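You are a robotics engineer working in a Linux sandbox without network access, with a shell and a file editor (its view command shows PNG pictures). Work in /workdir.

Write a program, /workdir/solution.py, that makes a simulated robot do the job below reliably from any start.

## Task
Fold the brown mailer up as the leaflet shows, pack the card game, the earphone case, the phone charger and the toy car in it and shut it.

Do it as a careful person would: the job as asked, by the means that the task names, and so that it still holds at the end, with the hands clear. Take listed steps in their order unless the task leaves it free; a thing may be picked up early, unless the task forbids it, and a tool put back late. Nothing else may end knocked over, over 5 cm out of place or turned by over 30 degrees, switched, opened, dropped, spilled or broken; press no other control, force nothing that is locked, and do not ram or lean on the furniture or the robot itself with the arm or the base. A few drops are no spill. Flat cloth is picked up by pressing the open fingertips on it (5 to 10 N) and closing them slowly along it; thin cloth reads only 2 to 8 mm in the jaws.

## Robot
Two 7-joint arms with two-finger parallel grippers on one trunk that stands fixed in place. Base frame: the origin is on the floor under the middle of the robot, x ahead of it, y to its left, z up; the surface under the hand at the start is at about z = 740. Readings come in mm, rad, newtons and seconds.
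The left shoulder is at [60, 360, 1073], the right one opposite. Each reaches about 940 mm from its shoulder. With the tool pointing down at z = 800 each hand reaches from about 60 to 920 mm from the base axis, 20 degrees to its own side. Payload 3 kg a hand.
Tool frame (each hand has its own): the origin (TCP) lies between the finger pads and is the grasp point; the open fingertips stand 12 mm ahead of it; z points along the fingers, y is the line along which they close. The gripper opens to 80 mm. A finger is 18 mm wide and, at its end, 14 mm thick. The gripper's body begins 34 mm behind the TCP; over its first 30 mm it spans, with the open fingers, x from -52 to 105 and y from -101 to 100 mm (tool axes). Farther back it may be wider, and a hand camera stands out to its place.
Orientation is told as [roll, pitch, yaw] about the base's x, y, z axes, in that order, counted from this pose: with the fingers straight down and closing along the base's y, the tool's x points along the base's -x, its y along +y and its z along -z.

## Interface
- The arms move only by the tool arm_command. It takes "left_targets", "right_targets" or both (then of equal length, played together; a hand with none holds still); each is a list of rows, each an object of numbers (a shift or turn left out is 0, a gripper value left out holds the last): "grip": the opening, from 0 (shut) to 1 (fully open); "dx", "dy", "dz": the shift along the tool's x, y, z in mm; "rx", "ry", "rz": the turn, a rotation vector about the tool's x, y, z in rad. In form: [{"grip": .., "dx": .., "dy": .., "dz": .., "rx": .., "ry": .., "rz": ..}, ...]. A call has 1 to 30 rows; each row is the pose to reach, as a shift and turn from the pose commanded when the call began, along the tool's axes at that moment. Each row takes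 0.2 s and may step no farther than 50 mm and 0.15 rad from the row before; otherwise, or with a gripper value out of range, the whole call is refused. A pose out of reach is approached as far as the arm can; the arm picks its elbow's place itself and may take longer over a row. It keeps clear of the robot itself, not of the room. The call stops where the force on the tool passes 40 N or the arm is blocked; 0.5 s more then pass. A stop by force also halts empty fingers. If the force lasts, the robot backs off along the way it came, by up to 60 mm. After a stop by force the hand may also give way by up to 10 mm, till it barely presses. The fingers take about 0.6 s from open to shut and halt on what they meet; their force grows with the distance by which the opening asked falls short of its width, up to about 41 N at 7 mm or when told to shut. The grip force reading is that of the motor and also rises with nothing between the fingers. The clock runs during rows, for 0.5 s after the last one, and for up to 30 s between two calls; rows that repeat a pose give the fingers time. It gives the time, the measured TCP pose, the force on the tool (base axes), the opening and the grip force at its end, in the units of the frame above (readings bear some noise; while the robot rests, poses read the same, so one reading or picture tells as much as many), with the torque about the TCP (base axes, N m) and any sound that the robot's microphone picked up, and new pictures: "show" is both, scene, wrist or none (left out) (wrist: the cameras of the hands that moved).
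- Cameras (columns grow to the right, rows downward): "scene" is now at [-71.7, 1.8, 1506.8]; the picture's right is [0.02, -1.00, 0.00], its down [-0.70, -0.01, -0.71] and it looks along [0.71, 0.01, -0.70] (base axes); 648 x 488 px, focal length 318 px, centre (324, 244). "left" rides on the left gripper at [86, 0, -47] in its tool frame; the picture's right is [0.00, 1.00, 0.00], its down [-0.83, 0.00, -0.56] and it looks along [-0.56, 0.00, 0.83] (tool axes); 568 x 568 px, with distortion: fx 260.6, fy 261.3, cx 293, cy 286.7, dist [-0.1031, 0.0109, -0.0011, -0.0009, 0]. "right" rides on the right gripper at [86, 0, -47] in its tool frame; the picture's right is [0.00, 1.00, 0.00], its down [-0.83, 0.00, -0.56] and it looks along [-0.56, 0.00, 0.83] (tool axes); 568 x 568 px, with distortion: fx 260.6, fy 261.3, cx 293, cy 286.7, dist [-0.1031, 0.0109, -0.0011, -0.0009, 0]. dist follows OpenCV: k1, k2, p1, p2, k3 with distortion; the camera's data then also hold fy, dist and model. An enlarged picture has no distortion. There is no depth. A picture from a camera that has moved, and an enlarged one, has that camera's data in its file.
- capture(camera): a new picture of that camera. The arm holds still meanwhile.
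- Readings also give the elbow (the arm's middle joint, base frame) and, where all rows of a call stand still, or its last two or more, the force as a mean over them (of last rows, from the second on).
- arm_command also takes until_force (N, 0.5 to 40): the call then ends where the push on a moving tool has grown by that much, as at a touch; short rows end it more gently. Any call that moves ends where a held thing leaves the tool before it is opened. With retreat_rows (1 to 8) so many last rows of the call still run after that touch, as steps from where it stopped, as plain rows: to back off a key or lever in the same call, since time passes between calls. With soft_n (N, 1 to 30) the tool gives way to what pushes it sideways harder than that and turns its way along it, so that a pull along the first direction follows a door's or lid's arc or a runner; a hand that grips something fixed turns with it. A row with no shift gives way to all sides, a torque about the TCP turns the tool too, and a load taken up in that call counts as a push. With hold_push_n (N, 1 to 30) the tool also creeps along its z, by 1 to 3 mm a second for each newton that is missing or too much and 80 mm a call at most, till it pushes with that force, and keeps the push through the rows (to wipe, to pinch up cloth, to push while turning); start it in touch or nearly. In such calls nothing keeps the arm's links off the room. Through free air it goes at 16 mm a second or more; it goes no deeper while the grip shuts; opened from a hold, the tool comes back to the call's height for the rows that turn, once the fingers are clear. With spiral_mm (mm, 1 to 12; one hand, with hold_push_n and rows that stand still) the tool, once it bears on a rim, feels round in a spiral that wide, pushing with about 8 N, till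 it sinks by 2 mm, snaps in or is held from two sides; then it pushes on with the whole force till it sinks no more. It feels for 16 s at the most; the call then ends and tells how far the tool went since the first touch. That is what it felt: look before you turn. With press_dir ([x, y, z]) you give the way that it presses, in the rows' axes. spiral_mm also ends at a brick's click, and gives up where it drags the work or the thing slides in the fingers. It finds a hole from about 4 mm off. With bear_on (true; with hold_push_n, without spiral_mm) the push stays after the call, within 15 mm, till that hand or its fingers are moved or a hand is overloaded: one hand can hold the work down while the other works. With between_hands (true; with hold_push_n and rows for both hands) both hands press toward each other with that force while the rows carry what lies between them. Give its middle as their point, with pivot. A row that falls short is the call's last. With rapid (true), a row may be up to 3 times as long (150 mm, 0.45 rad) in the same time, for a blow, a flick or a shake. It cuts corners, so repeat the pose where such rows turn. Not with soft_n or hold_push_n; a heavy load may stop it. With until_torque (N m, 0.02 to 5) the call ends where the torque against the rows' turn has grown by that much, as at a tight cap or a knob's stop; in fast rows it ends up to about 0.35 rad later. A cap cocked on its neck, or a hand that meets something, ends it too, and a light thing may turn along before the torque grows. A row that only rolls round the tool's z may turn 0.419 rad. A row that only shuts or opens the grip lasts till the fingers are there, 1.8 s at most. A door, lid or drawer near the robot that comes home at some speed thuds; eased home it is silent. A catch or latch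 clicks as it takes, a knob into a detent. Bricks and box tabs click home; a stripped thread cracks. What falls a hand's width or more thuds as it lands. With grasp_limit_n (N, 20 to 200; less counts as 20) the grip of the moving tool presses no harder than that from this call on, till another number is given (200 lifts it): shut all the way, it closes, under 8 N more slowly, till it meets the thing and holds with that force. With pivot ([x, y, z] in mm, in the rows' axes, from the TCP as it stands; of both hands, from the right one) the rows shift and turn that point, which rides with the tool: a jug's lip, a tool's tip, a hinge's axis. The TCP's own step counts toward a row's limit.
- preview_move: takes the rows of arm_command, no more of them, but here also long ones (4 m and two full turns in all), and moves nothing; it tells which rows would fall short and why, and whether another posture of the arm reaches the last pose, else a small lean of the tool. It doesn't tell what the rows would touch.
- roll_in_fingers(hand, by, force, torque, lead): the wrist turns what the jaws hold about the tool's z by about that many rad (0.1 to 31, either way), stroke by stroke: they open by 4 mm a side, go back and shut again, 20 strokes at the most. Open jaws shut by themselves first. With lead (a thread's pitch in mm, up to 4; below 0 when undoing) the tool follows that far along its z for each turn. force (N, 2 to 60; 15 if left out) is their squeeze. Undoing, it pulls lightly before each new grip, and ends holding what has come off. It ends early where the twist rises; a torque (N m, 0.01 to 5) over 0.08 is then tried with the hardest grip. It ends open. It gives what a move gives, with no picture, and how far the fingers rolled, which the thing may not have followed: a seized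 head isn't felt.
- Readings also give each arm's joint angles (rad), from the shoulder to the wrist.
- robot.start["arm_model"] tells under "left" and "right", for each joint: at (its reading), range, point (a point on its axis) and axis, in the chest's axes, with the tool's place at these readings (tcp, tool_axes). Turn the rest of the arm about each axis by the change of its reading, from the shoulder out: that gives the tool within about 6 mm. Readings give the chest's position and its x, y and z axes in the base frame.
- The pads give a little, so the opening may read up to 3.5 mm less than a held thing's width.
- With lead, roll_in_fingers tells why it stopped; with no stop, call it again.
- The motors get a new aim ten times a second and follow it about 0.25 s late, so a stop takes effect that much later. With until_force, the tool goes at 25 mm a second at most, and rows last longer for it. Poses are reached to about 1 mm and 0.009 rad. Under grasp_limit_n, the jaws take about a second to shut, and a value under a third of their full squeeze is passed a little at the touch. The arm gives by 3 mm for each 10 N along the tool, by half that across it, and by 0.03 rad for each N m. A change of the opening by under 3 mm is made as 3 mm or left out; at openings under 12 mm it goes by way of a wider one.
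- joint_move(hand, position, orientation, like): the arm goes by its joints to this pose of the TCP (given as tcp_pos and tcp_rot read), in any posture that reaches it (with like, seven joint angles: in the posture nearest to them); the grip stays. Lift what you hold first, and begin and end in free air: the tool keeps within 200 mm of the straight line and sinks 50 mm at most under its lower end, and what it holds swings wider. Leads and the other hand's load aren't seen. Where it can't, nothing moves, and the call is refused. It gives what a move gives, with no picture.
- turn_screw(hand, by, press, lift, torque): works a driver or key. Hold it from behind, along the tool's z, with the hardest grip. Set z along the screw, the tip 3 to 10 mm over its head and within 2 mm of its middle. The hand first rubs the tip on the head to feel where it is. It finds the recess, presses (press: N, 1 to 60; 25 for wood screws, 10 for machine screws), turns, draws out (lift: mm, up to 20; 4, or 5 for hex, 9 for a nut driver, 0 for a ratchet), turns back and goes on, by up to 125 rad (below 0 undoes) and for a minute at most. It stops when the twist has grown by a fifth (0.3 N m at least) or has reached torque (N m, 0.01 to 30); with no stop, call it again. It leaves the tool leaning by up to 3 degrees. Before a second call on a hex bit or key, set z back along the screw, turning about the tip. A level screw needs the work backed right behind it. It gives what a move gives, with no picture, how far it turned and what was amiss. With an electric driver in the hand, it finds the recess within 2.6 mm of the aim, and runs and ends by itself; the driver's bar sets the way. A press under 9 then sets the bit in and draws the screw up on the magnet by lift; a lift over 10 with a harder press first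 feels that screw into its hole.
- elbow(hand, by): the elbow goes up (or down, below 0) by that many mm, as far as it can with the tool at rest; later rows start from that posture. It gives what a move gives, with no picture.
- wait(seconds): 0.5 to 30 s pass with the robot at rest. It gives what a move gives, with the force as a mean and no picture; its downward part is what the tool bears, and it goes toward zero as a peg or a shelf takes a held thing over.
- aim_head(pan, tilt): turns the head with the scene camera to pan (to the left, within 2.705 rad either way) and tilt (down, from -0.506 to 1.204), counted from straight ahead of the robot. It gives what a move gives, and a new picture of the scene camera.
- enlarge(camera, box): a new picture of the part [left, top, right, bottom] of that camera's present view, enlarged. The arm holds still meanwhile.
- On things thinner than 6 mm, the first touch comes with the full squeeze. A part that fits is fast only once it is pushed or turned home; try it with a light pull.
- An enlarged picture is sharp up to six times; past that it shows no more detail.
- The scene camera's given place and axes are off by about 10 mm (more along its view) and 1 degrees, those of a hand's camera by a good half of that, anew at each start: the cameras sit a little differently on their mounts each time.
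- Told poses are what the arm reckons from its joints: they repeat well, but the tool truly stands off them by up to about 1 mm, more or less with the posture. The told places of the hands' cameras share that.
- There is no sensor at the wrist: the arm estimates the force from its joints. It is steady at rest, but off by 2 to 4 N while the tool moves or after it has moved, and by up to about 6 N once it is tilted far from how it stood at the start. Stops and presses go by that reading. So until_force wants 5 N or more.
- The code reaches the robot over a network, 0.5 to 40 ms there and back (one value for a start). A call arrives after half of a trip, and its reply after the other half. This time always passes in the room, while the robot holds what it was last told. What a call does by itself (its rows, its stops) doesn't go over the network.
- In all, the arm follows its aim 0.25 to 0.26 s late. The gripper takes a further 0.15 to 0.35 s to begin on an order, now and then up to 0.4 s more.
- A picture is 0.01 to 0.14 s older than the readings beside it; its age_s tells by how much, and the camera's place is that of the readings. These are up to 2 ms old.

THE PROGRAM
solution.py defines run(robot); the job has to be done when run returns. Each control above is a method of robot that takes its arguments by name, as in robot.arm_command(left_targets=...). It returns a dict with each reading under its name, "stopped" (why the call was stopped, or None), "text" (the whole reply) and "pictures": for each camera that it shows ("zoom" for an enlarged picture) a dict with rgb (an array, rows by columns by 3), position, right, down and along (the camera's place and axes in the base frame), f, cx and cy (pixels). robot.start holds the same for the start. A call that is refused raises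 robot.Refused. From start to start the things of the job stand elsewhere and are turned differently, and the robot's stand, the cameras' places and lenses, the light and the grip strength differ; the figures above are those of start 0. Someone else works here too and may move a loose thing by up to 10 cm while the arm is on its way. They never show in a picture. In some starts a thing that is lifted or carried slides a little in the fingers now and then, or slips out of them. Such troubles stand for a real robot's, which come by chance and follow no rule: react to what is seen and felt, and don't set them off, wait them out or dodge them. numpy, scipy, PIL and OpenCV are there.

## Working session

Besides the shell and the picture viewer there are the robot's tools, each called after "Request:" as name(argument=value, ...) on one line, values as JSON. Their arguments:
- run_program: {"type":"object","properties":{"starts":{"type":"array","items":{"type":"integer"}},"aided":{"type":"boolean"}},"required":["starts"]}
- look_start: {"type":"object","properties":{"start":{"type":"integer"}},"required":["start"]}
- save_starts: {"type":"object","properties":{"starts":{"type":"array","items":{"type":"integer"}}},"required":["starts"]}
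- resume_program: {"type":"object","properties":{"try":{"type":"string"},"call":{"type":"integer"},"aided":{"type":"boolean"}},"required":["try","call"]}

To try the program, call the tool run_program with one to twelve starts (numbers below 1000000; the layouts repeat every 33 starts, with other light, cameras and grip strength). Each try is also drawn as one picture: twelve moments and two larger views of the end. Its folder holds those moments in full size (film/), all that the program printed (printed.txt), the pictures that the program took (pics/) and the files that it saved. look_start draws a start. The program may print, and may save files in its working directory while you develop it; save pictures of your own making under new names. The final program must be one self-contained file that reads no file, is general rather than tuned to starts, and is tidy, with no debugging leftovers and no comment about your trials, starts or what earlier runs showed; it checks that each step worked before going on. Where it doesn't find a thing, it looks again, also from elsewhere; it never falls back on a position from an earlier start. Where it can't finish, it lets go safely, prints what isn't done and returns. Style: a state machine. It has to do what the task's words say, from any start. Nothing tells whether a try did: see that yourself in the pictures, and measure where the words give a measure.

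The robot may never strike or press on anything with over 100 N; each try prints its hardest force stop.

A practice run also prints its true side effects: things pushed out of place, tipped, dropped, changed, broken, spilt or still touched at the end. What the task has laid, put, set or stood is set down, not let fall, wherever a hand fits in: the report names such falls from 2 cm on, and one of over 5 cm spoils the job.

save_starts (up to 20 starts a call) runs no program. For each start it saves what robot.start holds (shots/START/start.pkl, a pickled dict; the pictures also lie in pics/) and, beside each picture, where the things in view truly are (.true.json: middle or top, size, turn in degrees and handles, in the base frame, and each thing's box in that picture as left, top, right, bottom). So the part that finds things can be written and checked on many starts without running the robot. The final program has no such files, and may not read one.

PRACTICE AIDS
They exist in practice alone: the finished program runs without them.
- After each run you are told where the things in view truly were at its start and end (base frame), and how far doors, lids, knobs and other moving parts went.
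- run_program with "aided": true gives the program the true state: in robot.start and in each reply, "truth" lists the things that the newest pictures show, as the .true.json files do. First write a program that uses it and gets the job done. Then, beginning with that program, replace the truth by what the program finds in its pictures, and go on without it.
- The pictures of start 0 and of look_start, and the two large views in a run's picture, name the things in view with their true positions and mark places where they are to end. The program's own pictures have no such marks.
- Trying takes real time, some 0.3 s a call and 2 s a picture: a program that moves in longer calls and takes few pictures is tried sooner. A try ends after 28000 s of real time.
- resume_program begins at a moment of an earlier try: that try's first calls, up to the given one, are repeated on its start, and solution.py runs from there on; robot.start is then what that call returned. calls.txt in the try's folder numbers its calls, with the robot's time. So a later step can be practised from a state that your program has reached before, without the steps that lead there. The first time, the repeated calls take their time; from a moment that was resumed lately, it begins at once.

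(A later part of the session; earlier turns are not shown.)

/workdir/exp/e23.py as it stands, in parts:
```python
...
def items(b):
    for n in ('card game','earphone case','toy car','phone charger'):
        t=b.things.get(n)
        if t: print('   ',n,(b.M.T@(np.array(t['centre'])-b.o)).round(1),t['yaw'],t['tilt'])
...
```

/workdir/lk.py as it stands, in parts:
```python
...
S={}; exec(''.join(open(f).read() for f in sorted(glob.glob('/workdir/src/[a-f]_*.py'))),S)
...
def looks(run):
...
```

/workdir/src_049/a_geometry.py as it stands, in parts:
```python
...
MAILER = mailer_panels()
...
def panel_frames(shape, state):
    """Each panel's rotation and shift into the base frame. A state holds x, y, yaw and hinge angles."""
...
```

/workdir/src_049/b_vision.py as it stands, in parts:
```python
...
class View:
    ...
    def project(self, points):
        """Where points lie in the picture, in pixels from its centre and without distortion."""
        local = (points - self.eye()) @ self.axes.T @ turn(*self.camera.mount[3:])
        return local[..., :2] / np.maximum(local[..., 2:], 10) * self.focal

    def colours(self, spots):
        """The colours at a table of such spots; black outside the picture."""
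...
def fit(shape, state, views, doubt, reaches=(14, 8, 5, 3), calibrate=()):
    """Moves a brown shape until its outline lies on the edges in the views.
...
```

```bash
cd /workdir && cat b1.py lk.py ev.py; cat src/z_dev.py
```

```text
import sys,cv2,numpy as np
from lk import *
run,n=sys.argv[1],int(sys.argv[2])
l=[l for l in looks(run) if l['n']==n][0]; views=l['views']()
ims=[]
for shape in ({},*l['others']):
    g=dict(l['before'],**shape); F=S['fit'](S['MAILER'],g,views,dict(l['loose'],x=15,y=15,yaw=6))
    st=[]
    for v in views:
        nu,sp,no=S['silhouette'](S['MAILER'],F.state,v); off,fo=S['find_edges'](v,sp,no,3)
        ins=v.colours((sp-3*no)[:,None])[:,0]; st.append((len(nu),int((fo&(abs(off)<1.5)).sum()),int((S['warmth'](ins)<0.11).sum())))
    print(shape,round(F.share,2),{k:round(F.state[k]) for k in('front','back','lid','tuck') if k in F.state},st)
    if len(ims)<6 and (not shape or F.share>0.6):
        for v in views:
            nu,sp,no=S['silhouette'](S['MAILER'],F.state,v); off,fo=S['find_edges'](v,sp,no,3)
            X,Y=np.meshgrid(np.arange(-290,290),np.arange(-300,70)); im=np.ascontiguousarray(np.clip(v.colours(np.stack([X,Y],-1).astype(float))*1.3,0,255).astype(np.uint8))
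            for p,o,f in zip(sp,off,fo): cv2.circle(im,(int(p[0]+290),int(p[1]+300)),1,(0,255,0) if f and abs(o)<1.5 else (255,0,0),-1)
            ims.append(im)
Image.fromarray(np.vstack([np.hstack(ims[i:i+2]) for i in range(0,len(ims),2)])).save('pics/m.png')
print({k:round(v) for k,v in l['truth'].items() if k in('front','back','lid','tuck')})
"""offline replay of looks: looks(run) yields (n, before, loose, others, truth, views)"""
import pickle,base64,json,glob,re,numpy as np
from PIL import Image
S={}; exec(''.join(open(f).read() for f in sorted(glob.glob('/workdir/src/[a-f]_*.py'))),S)
def pic(f):
    d=json.load(open(f[:-4]+'.json')); d['rgb']=np.array(Image.open(f).convert('RGB')); return d
def looks(run):
    fs=sorted(glob.glob(f'/workdir/runs/{run}/pics/*.png'),key=lambda f:int(f.split('/')[-1].split('_')[0]))
    names=[f.split('_')[-1][:-4] for f in fs]
    pairs=[i for i in range(len(fs)-2) if set(names[i:i+2])=={'left','right'} and (names[i+2]=='zoom' or names[i+2:i+4]==['scene','zoom'])]
    L=[pickle.loads(base64.b64decode(l)) for l in open(f'/workdir/runs/{run}/looks.txt')]
    assert len(pairs)==len(L),(run,len(pairs),len(L))
    for i,(n,before,loose,others,tr,cams) in zip(pairs,L):
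        def views(i=i,cams=cams):
            out=[]
            for f,nm in zip(fs[i:i+2],names[i:i+2]):
                c=S['Camera'](nm); vars(c).update(cams[nm]); out.append(S['View'](c,pic(f)))
            return out
        yield dict(n=n,before=before,loose=loose,others=others,truth=tr,views=views,files=fs[i:i+2])
def pic_at(run,n,name=None):
    """file of the picture taken at call n (dev numbering)"""
    fs=sorted(glob.glob(f'/workdir/runs/{run}/pics/*.png'),key=lambda f:int(f.split('/')[-1].split('_')[0]))
    return [f for f in fs if abs(int(f.split('/')[-1].split('_')[0])-n)<=4 and (name is None or name in f)]
"""replays all looks with the present source"""
import sys,glob,pickle,numpy as np,os
from multiprocessing import Pool
from lk import *
def one(run):
    out=[]
    try: L=list(looks(run))
    except AssertionError as e: return [(run,-1,None,None,None)]
    for l in L:
        J=S['Job'].__new__(S['Job']); J.mailer=dict(l['before']); J.loose=l['loose']; J.other_shapes=l['others']; J.arms=type('A',(),{})()
        ok=J.measure(l['views']())
        out.append((run,l['n'],ok,J.mailer,l['truth']))
    return out
if __name__=='__main__':
    runs=[r[5:] for r in sorted(glob.glob('runs/04[2-9]_start*')+glob.glob('runs/05*_start*')) if os.path.exists(r+'/looks.txt')]
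    R=sum(Pool(2).map(one,runs),[]); wrap=S['wrap']; bad=0; n=0; E=[]
    for run,k,ok,m,tr in R:
        if k<0: print(run,'skipped'); continue
        if not tr or (run,k>185)==('042_start7',True) or (run=='043_start40' and k>270): continue
        e={a:wrap(m.get(a,0)-tr[a]) for a in('x','y','yaw','front','back','lid') if a in tr}; n+=1; E.append([e.get(a,0) for a in('x','y','yaw','front','back','lid')])
        if not ok or max(abs(e.get(a,0)) for a in('x','y','yaw'))>3 or max(abs(e.get(a,0)) for a in('front','back','lid'))>8:
            bad+=1; print(run,k,ok,{a:round(float(v),1) for a,v in e.items() if abs(v)>3})
    print(n,'looks',bad,'bad; rms',np.sqrt((np.array(E)**2).mean(0)).round(2))


# ================================================================ development only
import time as _time, pickle as _pickle, base64 as _b64, traceback as _tb
np.set_printoptions(precision=1, suppress=True, linewidth=250)
DEV = dict(stop=None, override=False, resume=None, zoom=True)
_NAMES = {"front wall": "front", "back wall": "back", "lid": "lid", "tuck flap": "tuck"}
for _n in HAND.values():
    _NAMES.update({f"{_n} outer wall": f"{_n} wall", f"{_n} wall top": f"{_n} top", f"{_n} inner wall": f"{_n} inner wall",
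                   f"{_n} front ear": f"{_n} front ear", f"{_n} back ear": f"{_n} back ear", f"{_n} lid wing": f"{_n} wing"})
def _short(n): return n if " " not in n else n[0].upper() + "".join(w[:2] for w in n.split()[1:])
def log(*a, f="log.txt"):
    with open(f, "a") as o: print(*a, file=o)
class _Halt(BaseException): pass
class Spy:
    def __init__(s, robot):
        s.r, s.start, s.Refused, s.n, s.things, s.t, s.aided = robot, robot.start, robot.Refused, 0, {}, robot.start["time"], "truth" in robot.start
    def __getattr__(s, name):
        def call(**k):
            r = getattr(s.r, name)(**k); s.n += 1; s.t = r.get("time", s.t)
            if name in ("capture", "enlarge", "aim_head"):
                for t in r.get("truth", []): s.things[t["name"]] = t
            else:
                extra = [l[:230].split(" (the readings")[0] for l in r["text"].split("\n") if l and "by as much as was asked" not in l and not l.startswith(("left_", "right_", "time:", "chest ", "head ", "stops so far", "left joints allow", "right joints allow"))]
                if extra: log("      TXT", s.n, extra)
                log(s.n, "%.1f" % s.t, *[f"{h[0]} {np.array(r[h+'_tcp_pos'])} F{np.array(r[h+'_wrist_force']).round()} g{r[h+'_finger_gap']:.0f} q{np.array(r.get(h+'_joint angles', []))}" for h in HAND.values()], f="moves.txt")
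            return r
        return call
    def mailer(s):
        st = {_NAMES[n[13:]]: t["now"] for n, t in s.things.items() if n[13:] in _NAMES}
        m = s.things.get("brown mailer")
        if m: st.update(x=m["centre"][0], y=m["centre"][1], yaw=m["yaw"], tilt=m.get("tilt", 0))
        return st
def _show(st):
    done = lambda k, v: ("ear" in k or "wall" in k or "top" in k) and 79 < v < 100 or k in ("front", "back") and 88.5 < v < 91.5
    return " ".join("%s=%.0f" % (_short(k), v) for k, v in sorted(st.items()) if abs(v) > 2.5 and not done(k, v))
def _zoom(job, tag):
    spy = job.robot
    if not DEV["zoom"] or job.mailer is None: return
    if not hasattr(job, "scene"): job.scene = View(job.cameras["scene"], spy.capture(camera="scene")["pictures"]["scene"])
    u, v = job.scene.project(vec(*job.middle(), 800)) + job.scene.centre
    spy.enlarge(camera="scene", box=[int(u - 100), int(v - 75), int(u + 100), int(v + 75)])
    if tag: log("   ", tag, "#%d t%.0f" % (spy.n, spy.t), "g%.0f/%.0f" % (job.arms.gap(LEFT), job.arms.gap(RIGHT)), _show(spy.mailer()))
class DevJob(Job):
    def measure(s, views):
        before, other_shapes, t = dict(s.mailer), s.other_shapes, _time.process_time(); ok = Job.measure(s, views); t = _time.process_time() - t
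        _zoom(s, ""); tr = s.robot.mailer(); F = fit(MAILER, s.mailer, views, dict(x=1), (3,))
        err = {k: wrap(s.mailer.get(k, 0) - v) for k, v in tr.items() if k != "tilt"}
        log("    look #%d t%.0f" % (s.robot.n, s.robot.t), "ok" if ok else "LOST", "%.2f" % F.share, "cpu%.1f" % t, _show(tr or s.mailer), "| ERR", *["%.1f" % err.get(k, 0) for k in ("x", "y", "yaw")], _show({k: v for k, v in err.items() if abs(v) > 4}))
        log(_b64.b64encode(_pickle.dumps((s.robot.n, before, s.loose, other_shapes, tr, {k: vars(c) for k, c in s.cameras.items()}))).decode(), f="looks.txt")
        if tr.get("tilt", 0) > 25: raise _Halt()
        if DEV["override"] and tr and (not ok or max(abs(err.get(k, 0)) for k in ("x", "y", "yaw")) > 3.5 or max(abs(err.get(k, 0)) for k in ("front", "back", "lid")) > 7):
            log("    OVERRIDE"); tr.pop("tilt", 0); s.mailer.update({k: v for k, v in tr.items() if k in s.mailer or abs(v) > 3}); s.arms.place = place_of(s.mailer); return True
        return ok
    def carry(s, station): log("    station", station, "tray", s.tray); Job.carry(s, station)
    def let_go(s): log("    FAILED", _tb.format_exc().splitlines()[-1][:300]); _zoom(s, "failed"); Job.let_go(s)
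def _state(name):
    def state(s):
        keep = {k: v for k, v in vars(s).items() if k not in ("robot", "arms", "cameras", "scene", "survey", "seen")}
        log(s.robot.n, name, _b64.b64encode(_pickle.dumps((name, keep, {k: vars(c) for k, c in s.cameras.items()}, s.arms.place))).decode(), f="states.txt")
        log(name.upper(), len(s.packed) or "", "#%d t%.0f" % (s.robot.n, s.robot.t), *(["edge", s.edge * (1, 57), "tray", s.tray] if name == "align" else []))
        if name == DEV["stop"]: raise _Halt()
        return getattr(Job, name)(s)
    return state
for _n in Job.TO_DO: setattr(DevJob, _n, _state(_n))
def _watched(f):
    def g(arms, *a, **k):
        r = f(arms, *a, **k)
        if isinstance(arms, Arms): _zoom(_JOB[0], f.__name__)
        return r
    return g
for _n in ("leave_ear", "latch_side", "fork_wings", "push_wings", "clamp_wings", "fold_tuck", "lower_lid"): globals()[_n] = _watched(globals()[_n])
_JOB = [None]; _spot = spot
def spot(item, view, area, light=1.0):
    s = _JOB[0]; f = _spot(item, view, area, light); p = f and f.place; t = s.robot.things.get(item.name)
    if t and light < 1: t = dict(t, centre=into_frame(vec(*t["centre"]), place_of(s.mailer)).round().tolist() + t["centre"][2:], yaw=round(t["yaw"] - s.mailer["yaw"]))
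    tp = t and vec(*t["centre"][:2], t["yaw"] + 90 * (item.name == "card game"))
    log("    spot #%d" % s.robot.n, item.name, p, *["SIDE"] * bool(f and f.height > f.width), t and (t["centre"], t["yaw"], t.get("tilt")), f and "s%.2f" % f.score or "", *(["ERR", into_frame(p, tp), "%.0f" % (wrap(2 * (p[2] - tp[2])) / 2)] if t and f else []))
    return f
_slide = slide_item
def slide_item(arms, side, item, axes, shift):
    log("    slide #%d" % _JOB[0].robot.n, item.name, item.place, shift); _slide(arms, side, item, axes, shift)
_put, _pick, _drilled = put_item, pick_item, set()
def _down(job, item, place, shift, lean=(0, 0)):
    arms, side = job.arms, job.packer
    item = reached_for(side, item._replace(place=place), job.tray, place_of(job.mailer))._replace(floor=0)
    flip = 1 if item.place[2] == place[2] else -1; arms.place = item.place
    arms.move({side: [shifted(arms.here(side), z=30), opened(on_item(item, 60), None)]}, step=30); arms.move({side: [opened(on_item(item, -2), None)]}, step=5, until_force=7)
    wide = arms.here(side, arms.gap(side) + 9); arms.move({side: [wide, wide, wide, drawn_back(wide, 25), drawn_back(wide, 80)]}, step=(10, 10, 10, 12, 30))
    if shift:
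        out, box = beside_box(item, place_of(job.mailer)), place_of(job.mailer)
        _slide(arms, side, item, turn(z=box[2] - item.place[2]) @ tool(90 + 90 * out, 25 * out) if out else tool(0, *item.lean), vec(0, flip * shift))
    raise StepFailed("drill")
def put_item(arms, side, item):
    job = _JOB[0]
    if DEV.get("drill") and item.name not in _drilled and item.name != "card game":
        _drilled.add(item.name); box = place_of(job.mailer); kind = (len(job.packed) + int(job.robot.start["left_tcp_pos"][0])) % 3
        log("    DRILL", item.name, ("box", "wall", "rim")[kind])
        if kind == 0:
            out = np.sign(into_frame(job.tray, box)[0])
            _down(job, item, vec(*onto_table([(out * (93 + 35 + item.width / 2), -12)], box)[0], box[2] - 90 * out), -32)
        k = max(range(4), key=lambda k: cos_sin(job.tray[2] + 90 * k) @ (onto_table([(240, -10)], box)[0] - job.tray[:2])); a = job.tray[2] + 90 * k
        _down(job, item, vec(*job.tray[:2] + cos_sin(a) * (TRAY_SIZE[k % 2] / 2 + (item.width / 2 + 26 if kind == 1 else 5)), a - 90), -21 * (kind == 1))
    return _put(arms, side, item)
def pick_item(arms, side, item):
    job = _JOB[0]
    if DEV.get("drill") and item.name == "card game" and item.name not in _drilled and "earphone case" in job.seen:
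        _drilled.add(item.name); keep = arms.place; case = reached_for(side, job.seen["earphone case"], job.tray, place_of(job.mailer))
        d = into_frame(keep, case.place)[1]; log("    DRILL crowd", d); arms.place = case.place
        _slide(arms, side, case, tool(0, *case.lean), vec(0, np.sign(d) * max(abs(d) - 44.5 - 8, 1))); arms.place = keep
        arms.move({side: [on_item(item, HOVER)]})
    return _pick(arms, side, item)
def run(robot):
    job = _JOB[0] = DevJob(Spy(robot))
    if DEV["resume"]:
        job.robot.n, blob = min(DEV["resume"].items(), key=lambda kv: np.abs(np.subtract(kv[0], np.r_[robot.start["left_tcp_pos"], robot.start["right_tcp_pos"]])).sum())[1]; name, keep, cams, job.arms.place = _pickle.loads(_b64.b64decode(blob)); vars(job).update(keep)
        for k, c in cams.items(): vars(job.cameras[k]).update(c)
        job.survey = lambda: DEV.get("as", name)
    try: job.run()
    except _Halt: print("halted")
    except Exception: log(_tb.format_exc()); print(_tb.format_exc()[-600:])
```

```bash
cd /workdir && OMP_NUM_THREADS=1 python b1.py 049_start33 242; grep -n "look #2[3-9]\|SHUT\|PRESS\|WINGS\|FAILED" runs/049_start33/log.txt | cut -c1-220 | head -30
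```

```text
{} 0.71 {'front': 92, 'back': 92, 'lid': 90, 'tuck': 90} [(119, 70, 0), (110, 93, 0)]
{'lid': 70, 'tuck': 55} 0.65 {'front': 92, 'back': 92, 'lid': 82, 'tuck': 55} [(107, 68, 4), (106, 71, 6)]
{'lid': 45, 'tuck': 55} 0.66 {'front': 92, 'back': 91, 'lid': 45, 'tuck': 58} [(100, 62, 8), (107, 75, 7)]
{'lid': 20, 'tuck': 55} 0.76 {'front': 93, 'back': 92, 'lid': 17, 'tuck': 55} [(115, 80, 6), (118, 97, 6)]
{'lid': 0, 'tuck': 55} 0.74 {'front': 92, 'back': 92, 'lid': 12, 'tuck': 55} [(118, 79, 5), (113, 92, 10)]
{'back': 91, 'lid': 91, 'front': 89, 'tuck': 88}
5:    look #25 t28 ok 0.56 cpu0.7 x=604 y=188 yaw=28 | ERR -0.1 -0.1 0.4 
52:WINGS 4 #202 t383
59:SHUT 4 #222 t411
63:    look #242 t456 ok 0.76 cpu0.7 Lwi=103 lid=91 Rwi=101 tuck=88 x=584 y=123 yaw=-89 | ERR 0.2 -0.0 -0.0 lid=-74 tuck=-33
64:PRESS 4 #242 t456
65:    FAILED <run_path>.StepFailed: the lid does not stay shut
67:    look #250 t461 ok 0.73 cpu0.8 Lwi=103 lid=91 Rwi=101 tuck=88 x=584 y=123 yaw=-89 | ERR 0.3 -0.4 -0.0 lid=-73 tuck=-33
68:WINGS 4 #250 t461
70:    FAILED <run_path>.StepFailed: the jaws did not close on the front wall
72:    look #261 t477 ok 0.76 cpu0.1 Lwi=103 lid=91 Rwi=101 tuck=88 x=580 y=124 yaw=-88 | ERR 0.8 -0.2 -0.4 lid=-75 tuck=-34
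73:WINGS 4 #261 t477
75:    FAILED <run_path>.StepFailed: the jaws did not close on the front wall
77:    look #272 t491 ok 0.75 cpu1.0 Lwi=103 lid=91 Rwi=101 tuck=88 x=578 y=125 yaw=-88 | ERR 1.0 -0.7 -0.3 lid=-75 tuck=-34
78:WINGS 4 #272 t491
80:    FAILED <run_path>.StepFailed: the jaws did not close on the front wall
82:    look #283 t506 ok 0.74 cpu0.9 Lwi=103 lid=91 Rwi=101 tuck=88 x=576 y=124 yaw=-88 | ERR 0.6 0.4 -0.1 lid=-75 tuck=-34
83:WINGS 4 #283 t506
85:    FAILED <run_path>.StepFailed: the jaws did not close on the front wall
87:    look #294 t521 ok 0.75 cpu0.8 Lwi=103 lid=91 Rwi=101 tuck=88 x=577 y=125 yaw=-88 | ERR 0.2 -0.1 -0.1 lid=-74 tuck=-34
88:WINGS 4 #294 t521
90:    FAILED <run_path>.StepFailed: the jaws did not close on the front wall
```

View /workdir/pics/m.png

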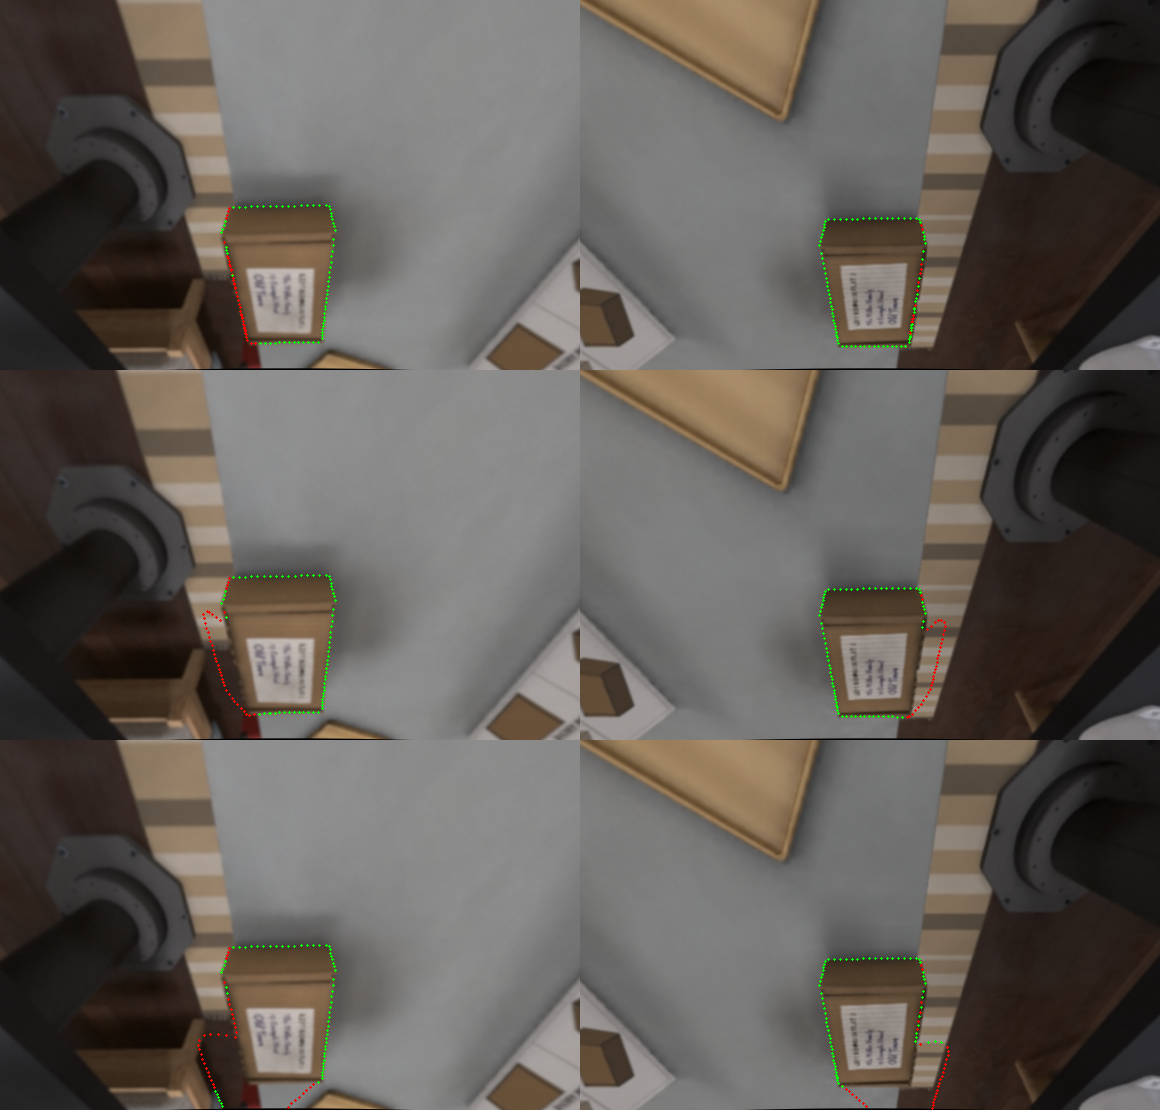

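```bash
cd /workdir && cat > st1.py <<'EOF'
import sys,glob,os,numpy as np,cv2
from lk import *
globals().update({k:S[k] for k in('MAILER','panel_frames','fit','vec')})
def likeness(state,views,angle):
    axes,shift=panel_frames(MAILER,dict(state,lid=angle))['lid']
    x,y=np.meshgrid(np.arange(-78,78,2.),np.arange(118,221,2.))
    pts=np.stack([x,y,0*x],-1)@axes.T+shift
    a,b=[cv2.GaussianBlur(v.colours(v.project(pts))[...,2],(0,0),1.5) for v in views]
    return np.corrcoef(a.ravel(),b.ravel())[0,1],a,b
ims=[]
for run in [r[5:] for r in sorted(glob.glob('runs/04[0-9]_start*')) if os.path.exists(r+'/looks.txt')]:
    try: L=list(looks(run))
    except Exception as e: continue
    k=0
    for l in L:
        if l['before'].get('tuck',0)<50 or k>=1: continue
        k+=1
        views=l['views'](); st=fit(MAILER,l['before'],views,dict(l['loose'],x=15,y=15,yaw=6)).state
        A=np.arange(30,104,2); sc=[likeness(st,views,a)[0] for a in A]; i=int(np.argmax(sc))
        print(run,l['n'],'truth',{k:round(v) for k,v in l['truth'].items() if k in('lid','back','tuck')},'best',A[i],'back %.0f'%st['back'],'%.2f'%sc[i],'at-8 %.2f'%sc[i-4],'at-20 %.2f'%sc[max(i-10,0)])
        _,a,b=likeness(st,views,A[i]); ims.append(np.vstack([a,b]))
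while len(ims)%12: ims.append(0*ims[0])
Image.fromarray(np.clip(np.vstack([np.hstack(ims[i:i+12]) for i in range(0,len(ims),12)])*1.5,0,255).astype(np.uint8)).save('pics/m.png')
EOF
OMP_NUM_THREADS=1 python st1.py 2>&1 | tail -60
```

```text
040_start0 220 truth {'back': 91, 'lid': -3, 'tuck': 1} best 52 back 90 0.02 at-8 -0.08 at-20 -0.21
040_start1 240 truth {'back': 90, 'lid': 2, 'tuck': 106} best 88 back 91 0.99 at-8 0.57 at-20 0.10
040_start16 258 truth {'back': 90, 'lid': 4, 'tuck': 105} best 88 back 91 0.99 at-8 0.64 at-20 0.17
040_start2 227 truth {'back': 90, 'lid': 2, 'tuck': 108} best 92 back 91 0.99 at-8 0.64 at-20 0.25
040_start4 218 truth {'back': 90, 'lid': 3, 'tuck': 107} best 88 back 91 0.99 at-8 0.59 at-20 0.13
040_start5 376 truth {'back': 90, 'lid': 3, 'tuck': 1} best 38 back 88 0.38 at-8 0.24 at-20 0.24
040_start6 213 truth {'lid': 4, 'back': 91, 'tuck': -68} best 78 back 89 0.69 at-8 0.61 at-20 0.34
040_start8 240 truth {'back': 90, 'lid': 0, 'tuck': 108} best 92 back 91 0.99 at-8 0.63 at-20 0.17
040_start9 248 truth {'back': 90, 'lid': 2, 'tuck': 110} best 92 back 91 0.99 at-8 0.69 at-20 0.24
041_start1 255 truth {'tuck': 88, 'lid': 91, 'back': 91} best 90 back 91 0.99 at-8 0.56 at-20 0.21
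042_start0 231 truth {'back': 91, 'lid': 92, 'tuck': 88} best 90 back 92 0.99 at-8 0.67 at-20 0.40
042_start10 253 truth {'back': 91, 'lid': 91, 'tuck': 88} best 92 back 92 0.99 at-8 0.64 at-20 0.24
042_start11 232 truth {'back': 91, 'lid': 91, 'tuck': 88} best 90 back 92 0.99 at-8 0.57 at-20 0.23
042_start12 269 truth {'back': 91, 'lid': 91, 'tuck': 88} best 92 back 91 0.99 at-8 0.64 at-20 0.21
042_start13 249 truth {'back': 91, 'lid': 91, 'tuck': 88} best 90 back 91 0.99 at-8 0.59 at-20 0.19
042_start14 261 truth {'back': 91, 'lid': 91, 'tuck': 88} best 90 back 91 0.99 at-8 0.60 at-20 0.20
042_start16 297 truth {'back': 91, 'lid': 91, 'tuck': 88} best 92 back 91 0.99 at-8 0.72 at-20 0.25
042_start3 250 truth {'back': 91, 'lid': 91, 'tuck': 88} best 92 back 91 0.99 at-8 0.67 at-20 0.26
042_start4 233 truth {'back': 91, 'lid': 91, 'tuck': 88} best 92 back 91 0.99 at-8 0.65 at-20 0.23
042_start5 249 truth {'back': 91, 'lid': 91, 'tuck': 88} best 92 back 91 0.98 at-8 0.66 at-20 0.11
042_start6 221 truth {'lid': 91, 'back': 91, 'tuck': 88} best 92 back 91 0.99 at-8 0.62 at-20 0.23
043_start15 237 truth {'back': 91, 'lid': 92, 'tuck': 88} best 92 back 91 0.99 at-8 0.71 at-20 0.18
043_start17 307 truth {'back': 91, 'lid': 91, 'tuck': 88} best 92 back 91 0.99 at-8 0.65 at-20 0.24
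043_start18 276 truth {'back': 91, 'lid': 91, 'tuck': 88} best 90 back 91 0.99 at-8 0.61 at-20 0.25
043_start19 250 truth {'back': 91, 'lid': 91, 'tuck': 88} best 92 back 91 0.99 at-8 0.68 at-20 0.24
043_start34 255 truth {'back': 91, 'lid': 91, 'tuck': 88} best 92 back 91 0.99 at-8 0.64 at-20 0.22
043_start35 270 truth {'back': 91, 'lid': 91, 'tuck': 88} best 92 back 91 0.99 at-8 0.64 at-20 0.23
043_start40 265 truth {'back': 91, 'lid': 91, 'tuck': 88} best 92 back 92 0.97 at-8 0.63 at-20 0.30
043_start41 237 truth {'lid': 92, 'back': 91, 'tuck': 88} best 90 back 91 0.98 at-8 0.60 at-20 0.27
043_start43 255 truth {'back': 91, 'lid': 91, 'tuck': 88} best 90 back 91 0.99 at-8 0.56 at-20 0.23
043_start49 258 truth {'back': 91, 'lid': 91, 'tuck': 88} best 92 back 91 0.99 at-8 0.63 at-20 0.18
045_start37 420 truth {'back': 91, 'lid': 91, 'tuck': 88} best 92 back 91 0.99 at-8 0.66 at-20 0.25
049_start33 242 truth {'back': 91, 'lid': 91, 'tuck': 88} best 90 back 92 0.98 at-8 0.60 at-20 0.34
049_start37 237 truth {'back': 91, 'lid': 91, 'tuck': 88} best 92 back 91 0.99 at-8 0.67 at-20 0.28
049_start39 248 truth {'lid': 91, 'tuck': 88, 'back': 91} best 90 back 92 1.00 at-8 0.67 at-20 0.37
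049_start44 254 truth {'back': 91, 'lid': 92, 'tuck': 88} best 92 back 91 0.99 at-8 0.63 at-20 0.23
049_start45 247 truth {'back': 91, 'lid': 91, 'tuck': 88} best 92 back 91 0.99 at-8 0.65 at-20 0.24
049_start46 272 truth {'back': 91, 'lid': 91, 'tuck': 88} best 90 back 91 0.99 at-8 0.59 at-20 0.15
049_start47 247 truth {'back': 91, 'lid': 91, 'tuck': 88} best 92 back 91 0.99 at-8 0.66 at-20 0.25
049_start48 251 truth {'back': 91, 'lid': 91, 'tuck': 88} best 92 back 91 0.99 at-8 0.67 at-20 0.13
049_start50 240 truth {'back': 91, 'lid': 91, 'tuck': 88} best 92 back 91 0.99 at-8 0.69 at-20 0.25
049_start51 256 truth {'back': 91, 'lid': 91, 'tuck': 88} best 92 back 91 0.99 at-8 0.65 at-20 0.24
049_start52 279 truth {'back': 91, 'lid': 92, 'tuck': 88} best 92 back 91 0.99 at-8 0.71 at-20 0.30
049_start7 281 truth {'back': 91, 'lid': 91, 'tuck': 88} best 92 back 92 0.98 at-8 0.69 at-20 0.31
```

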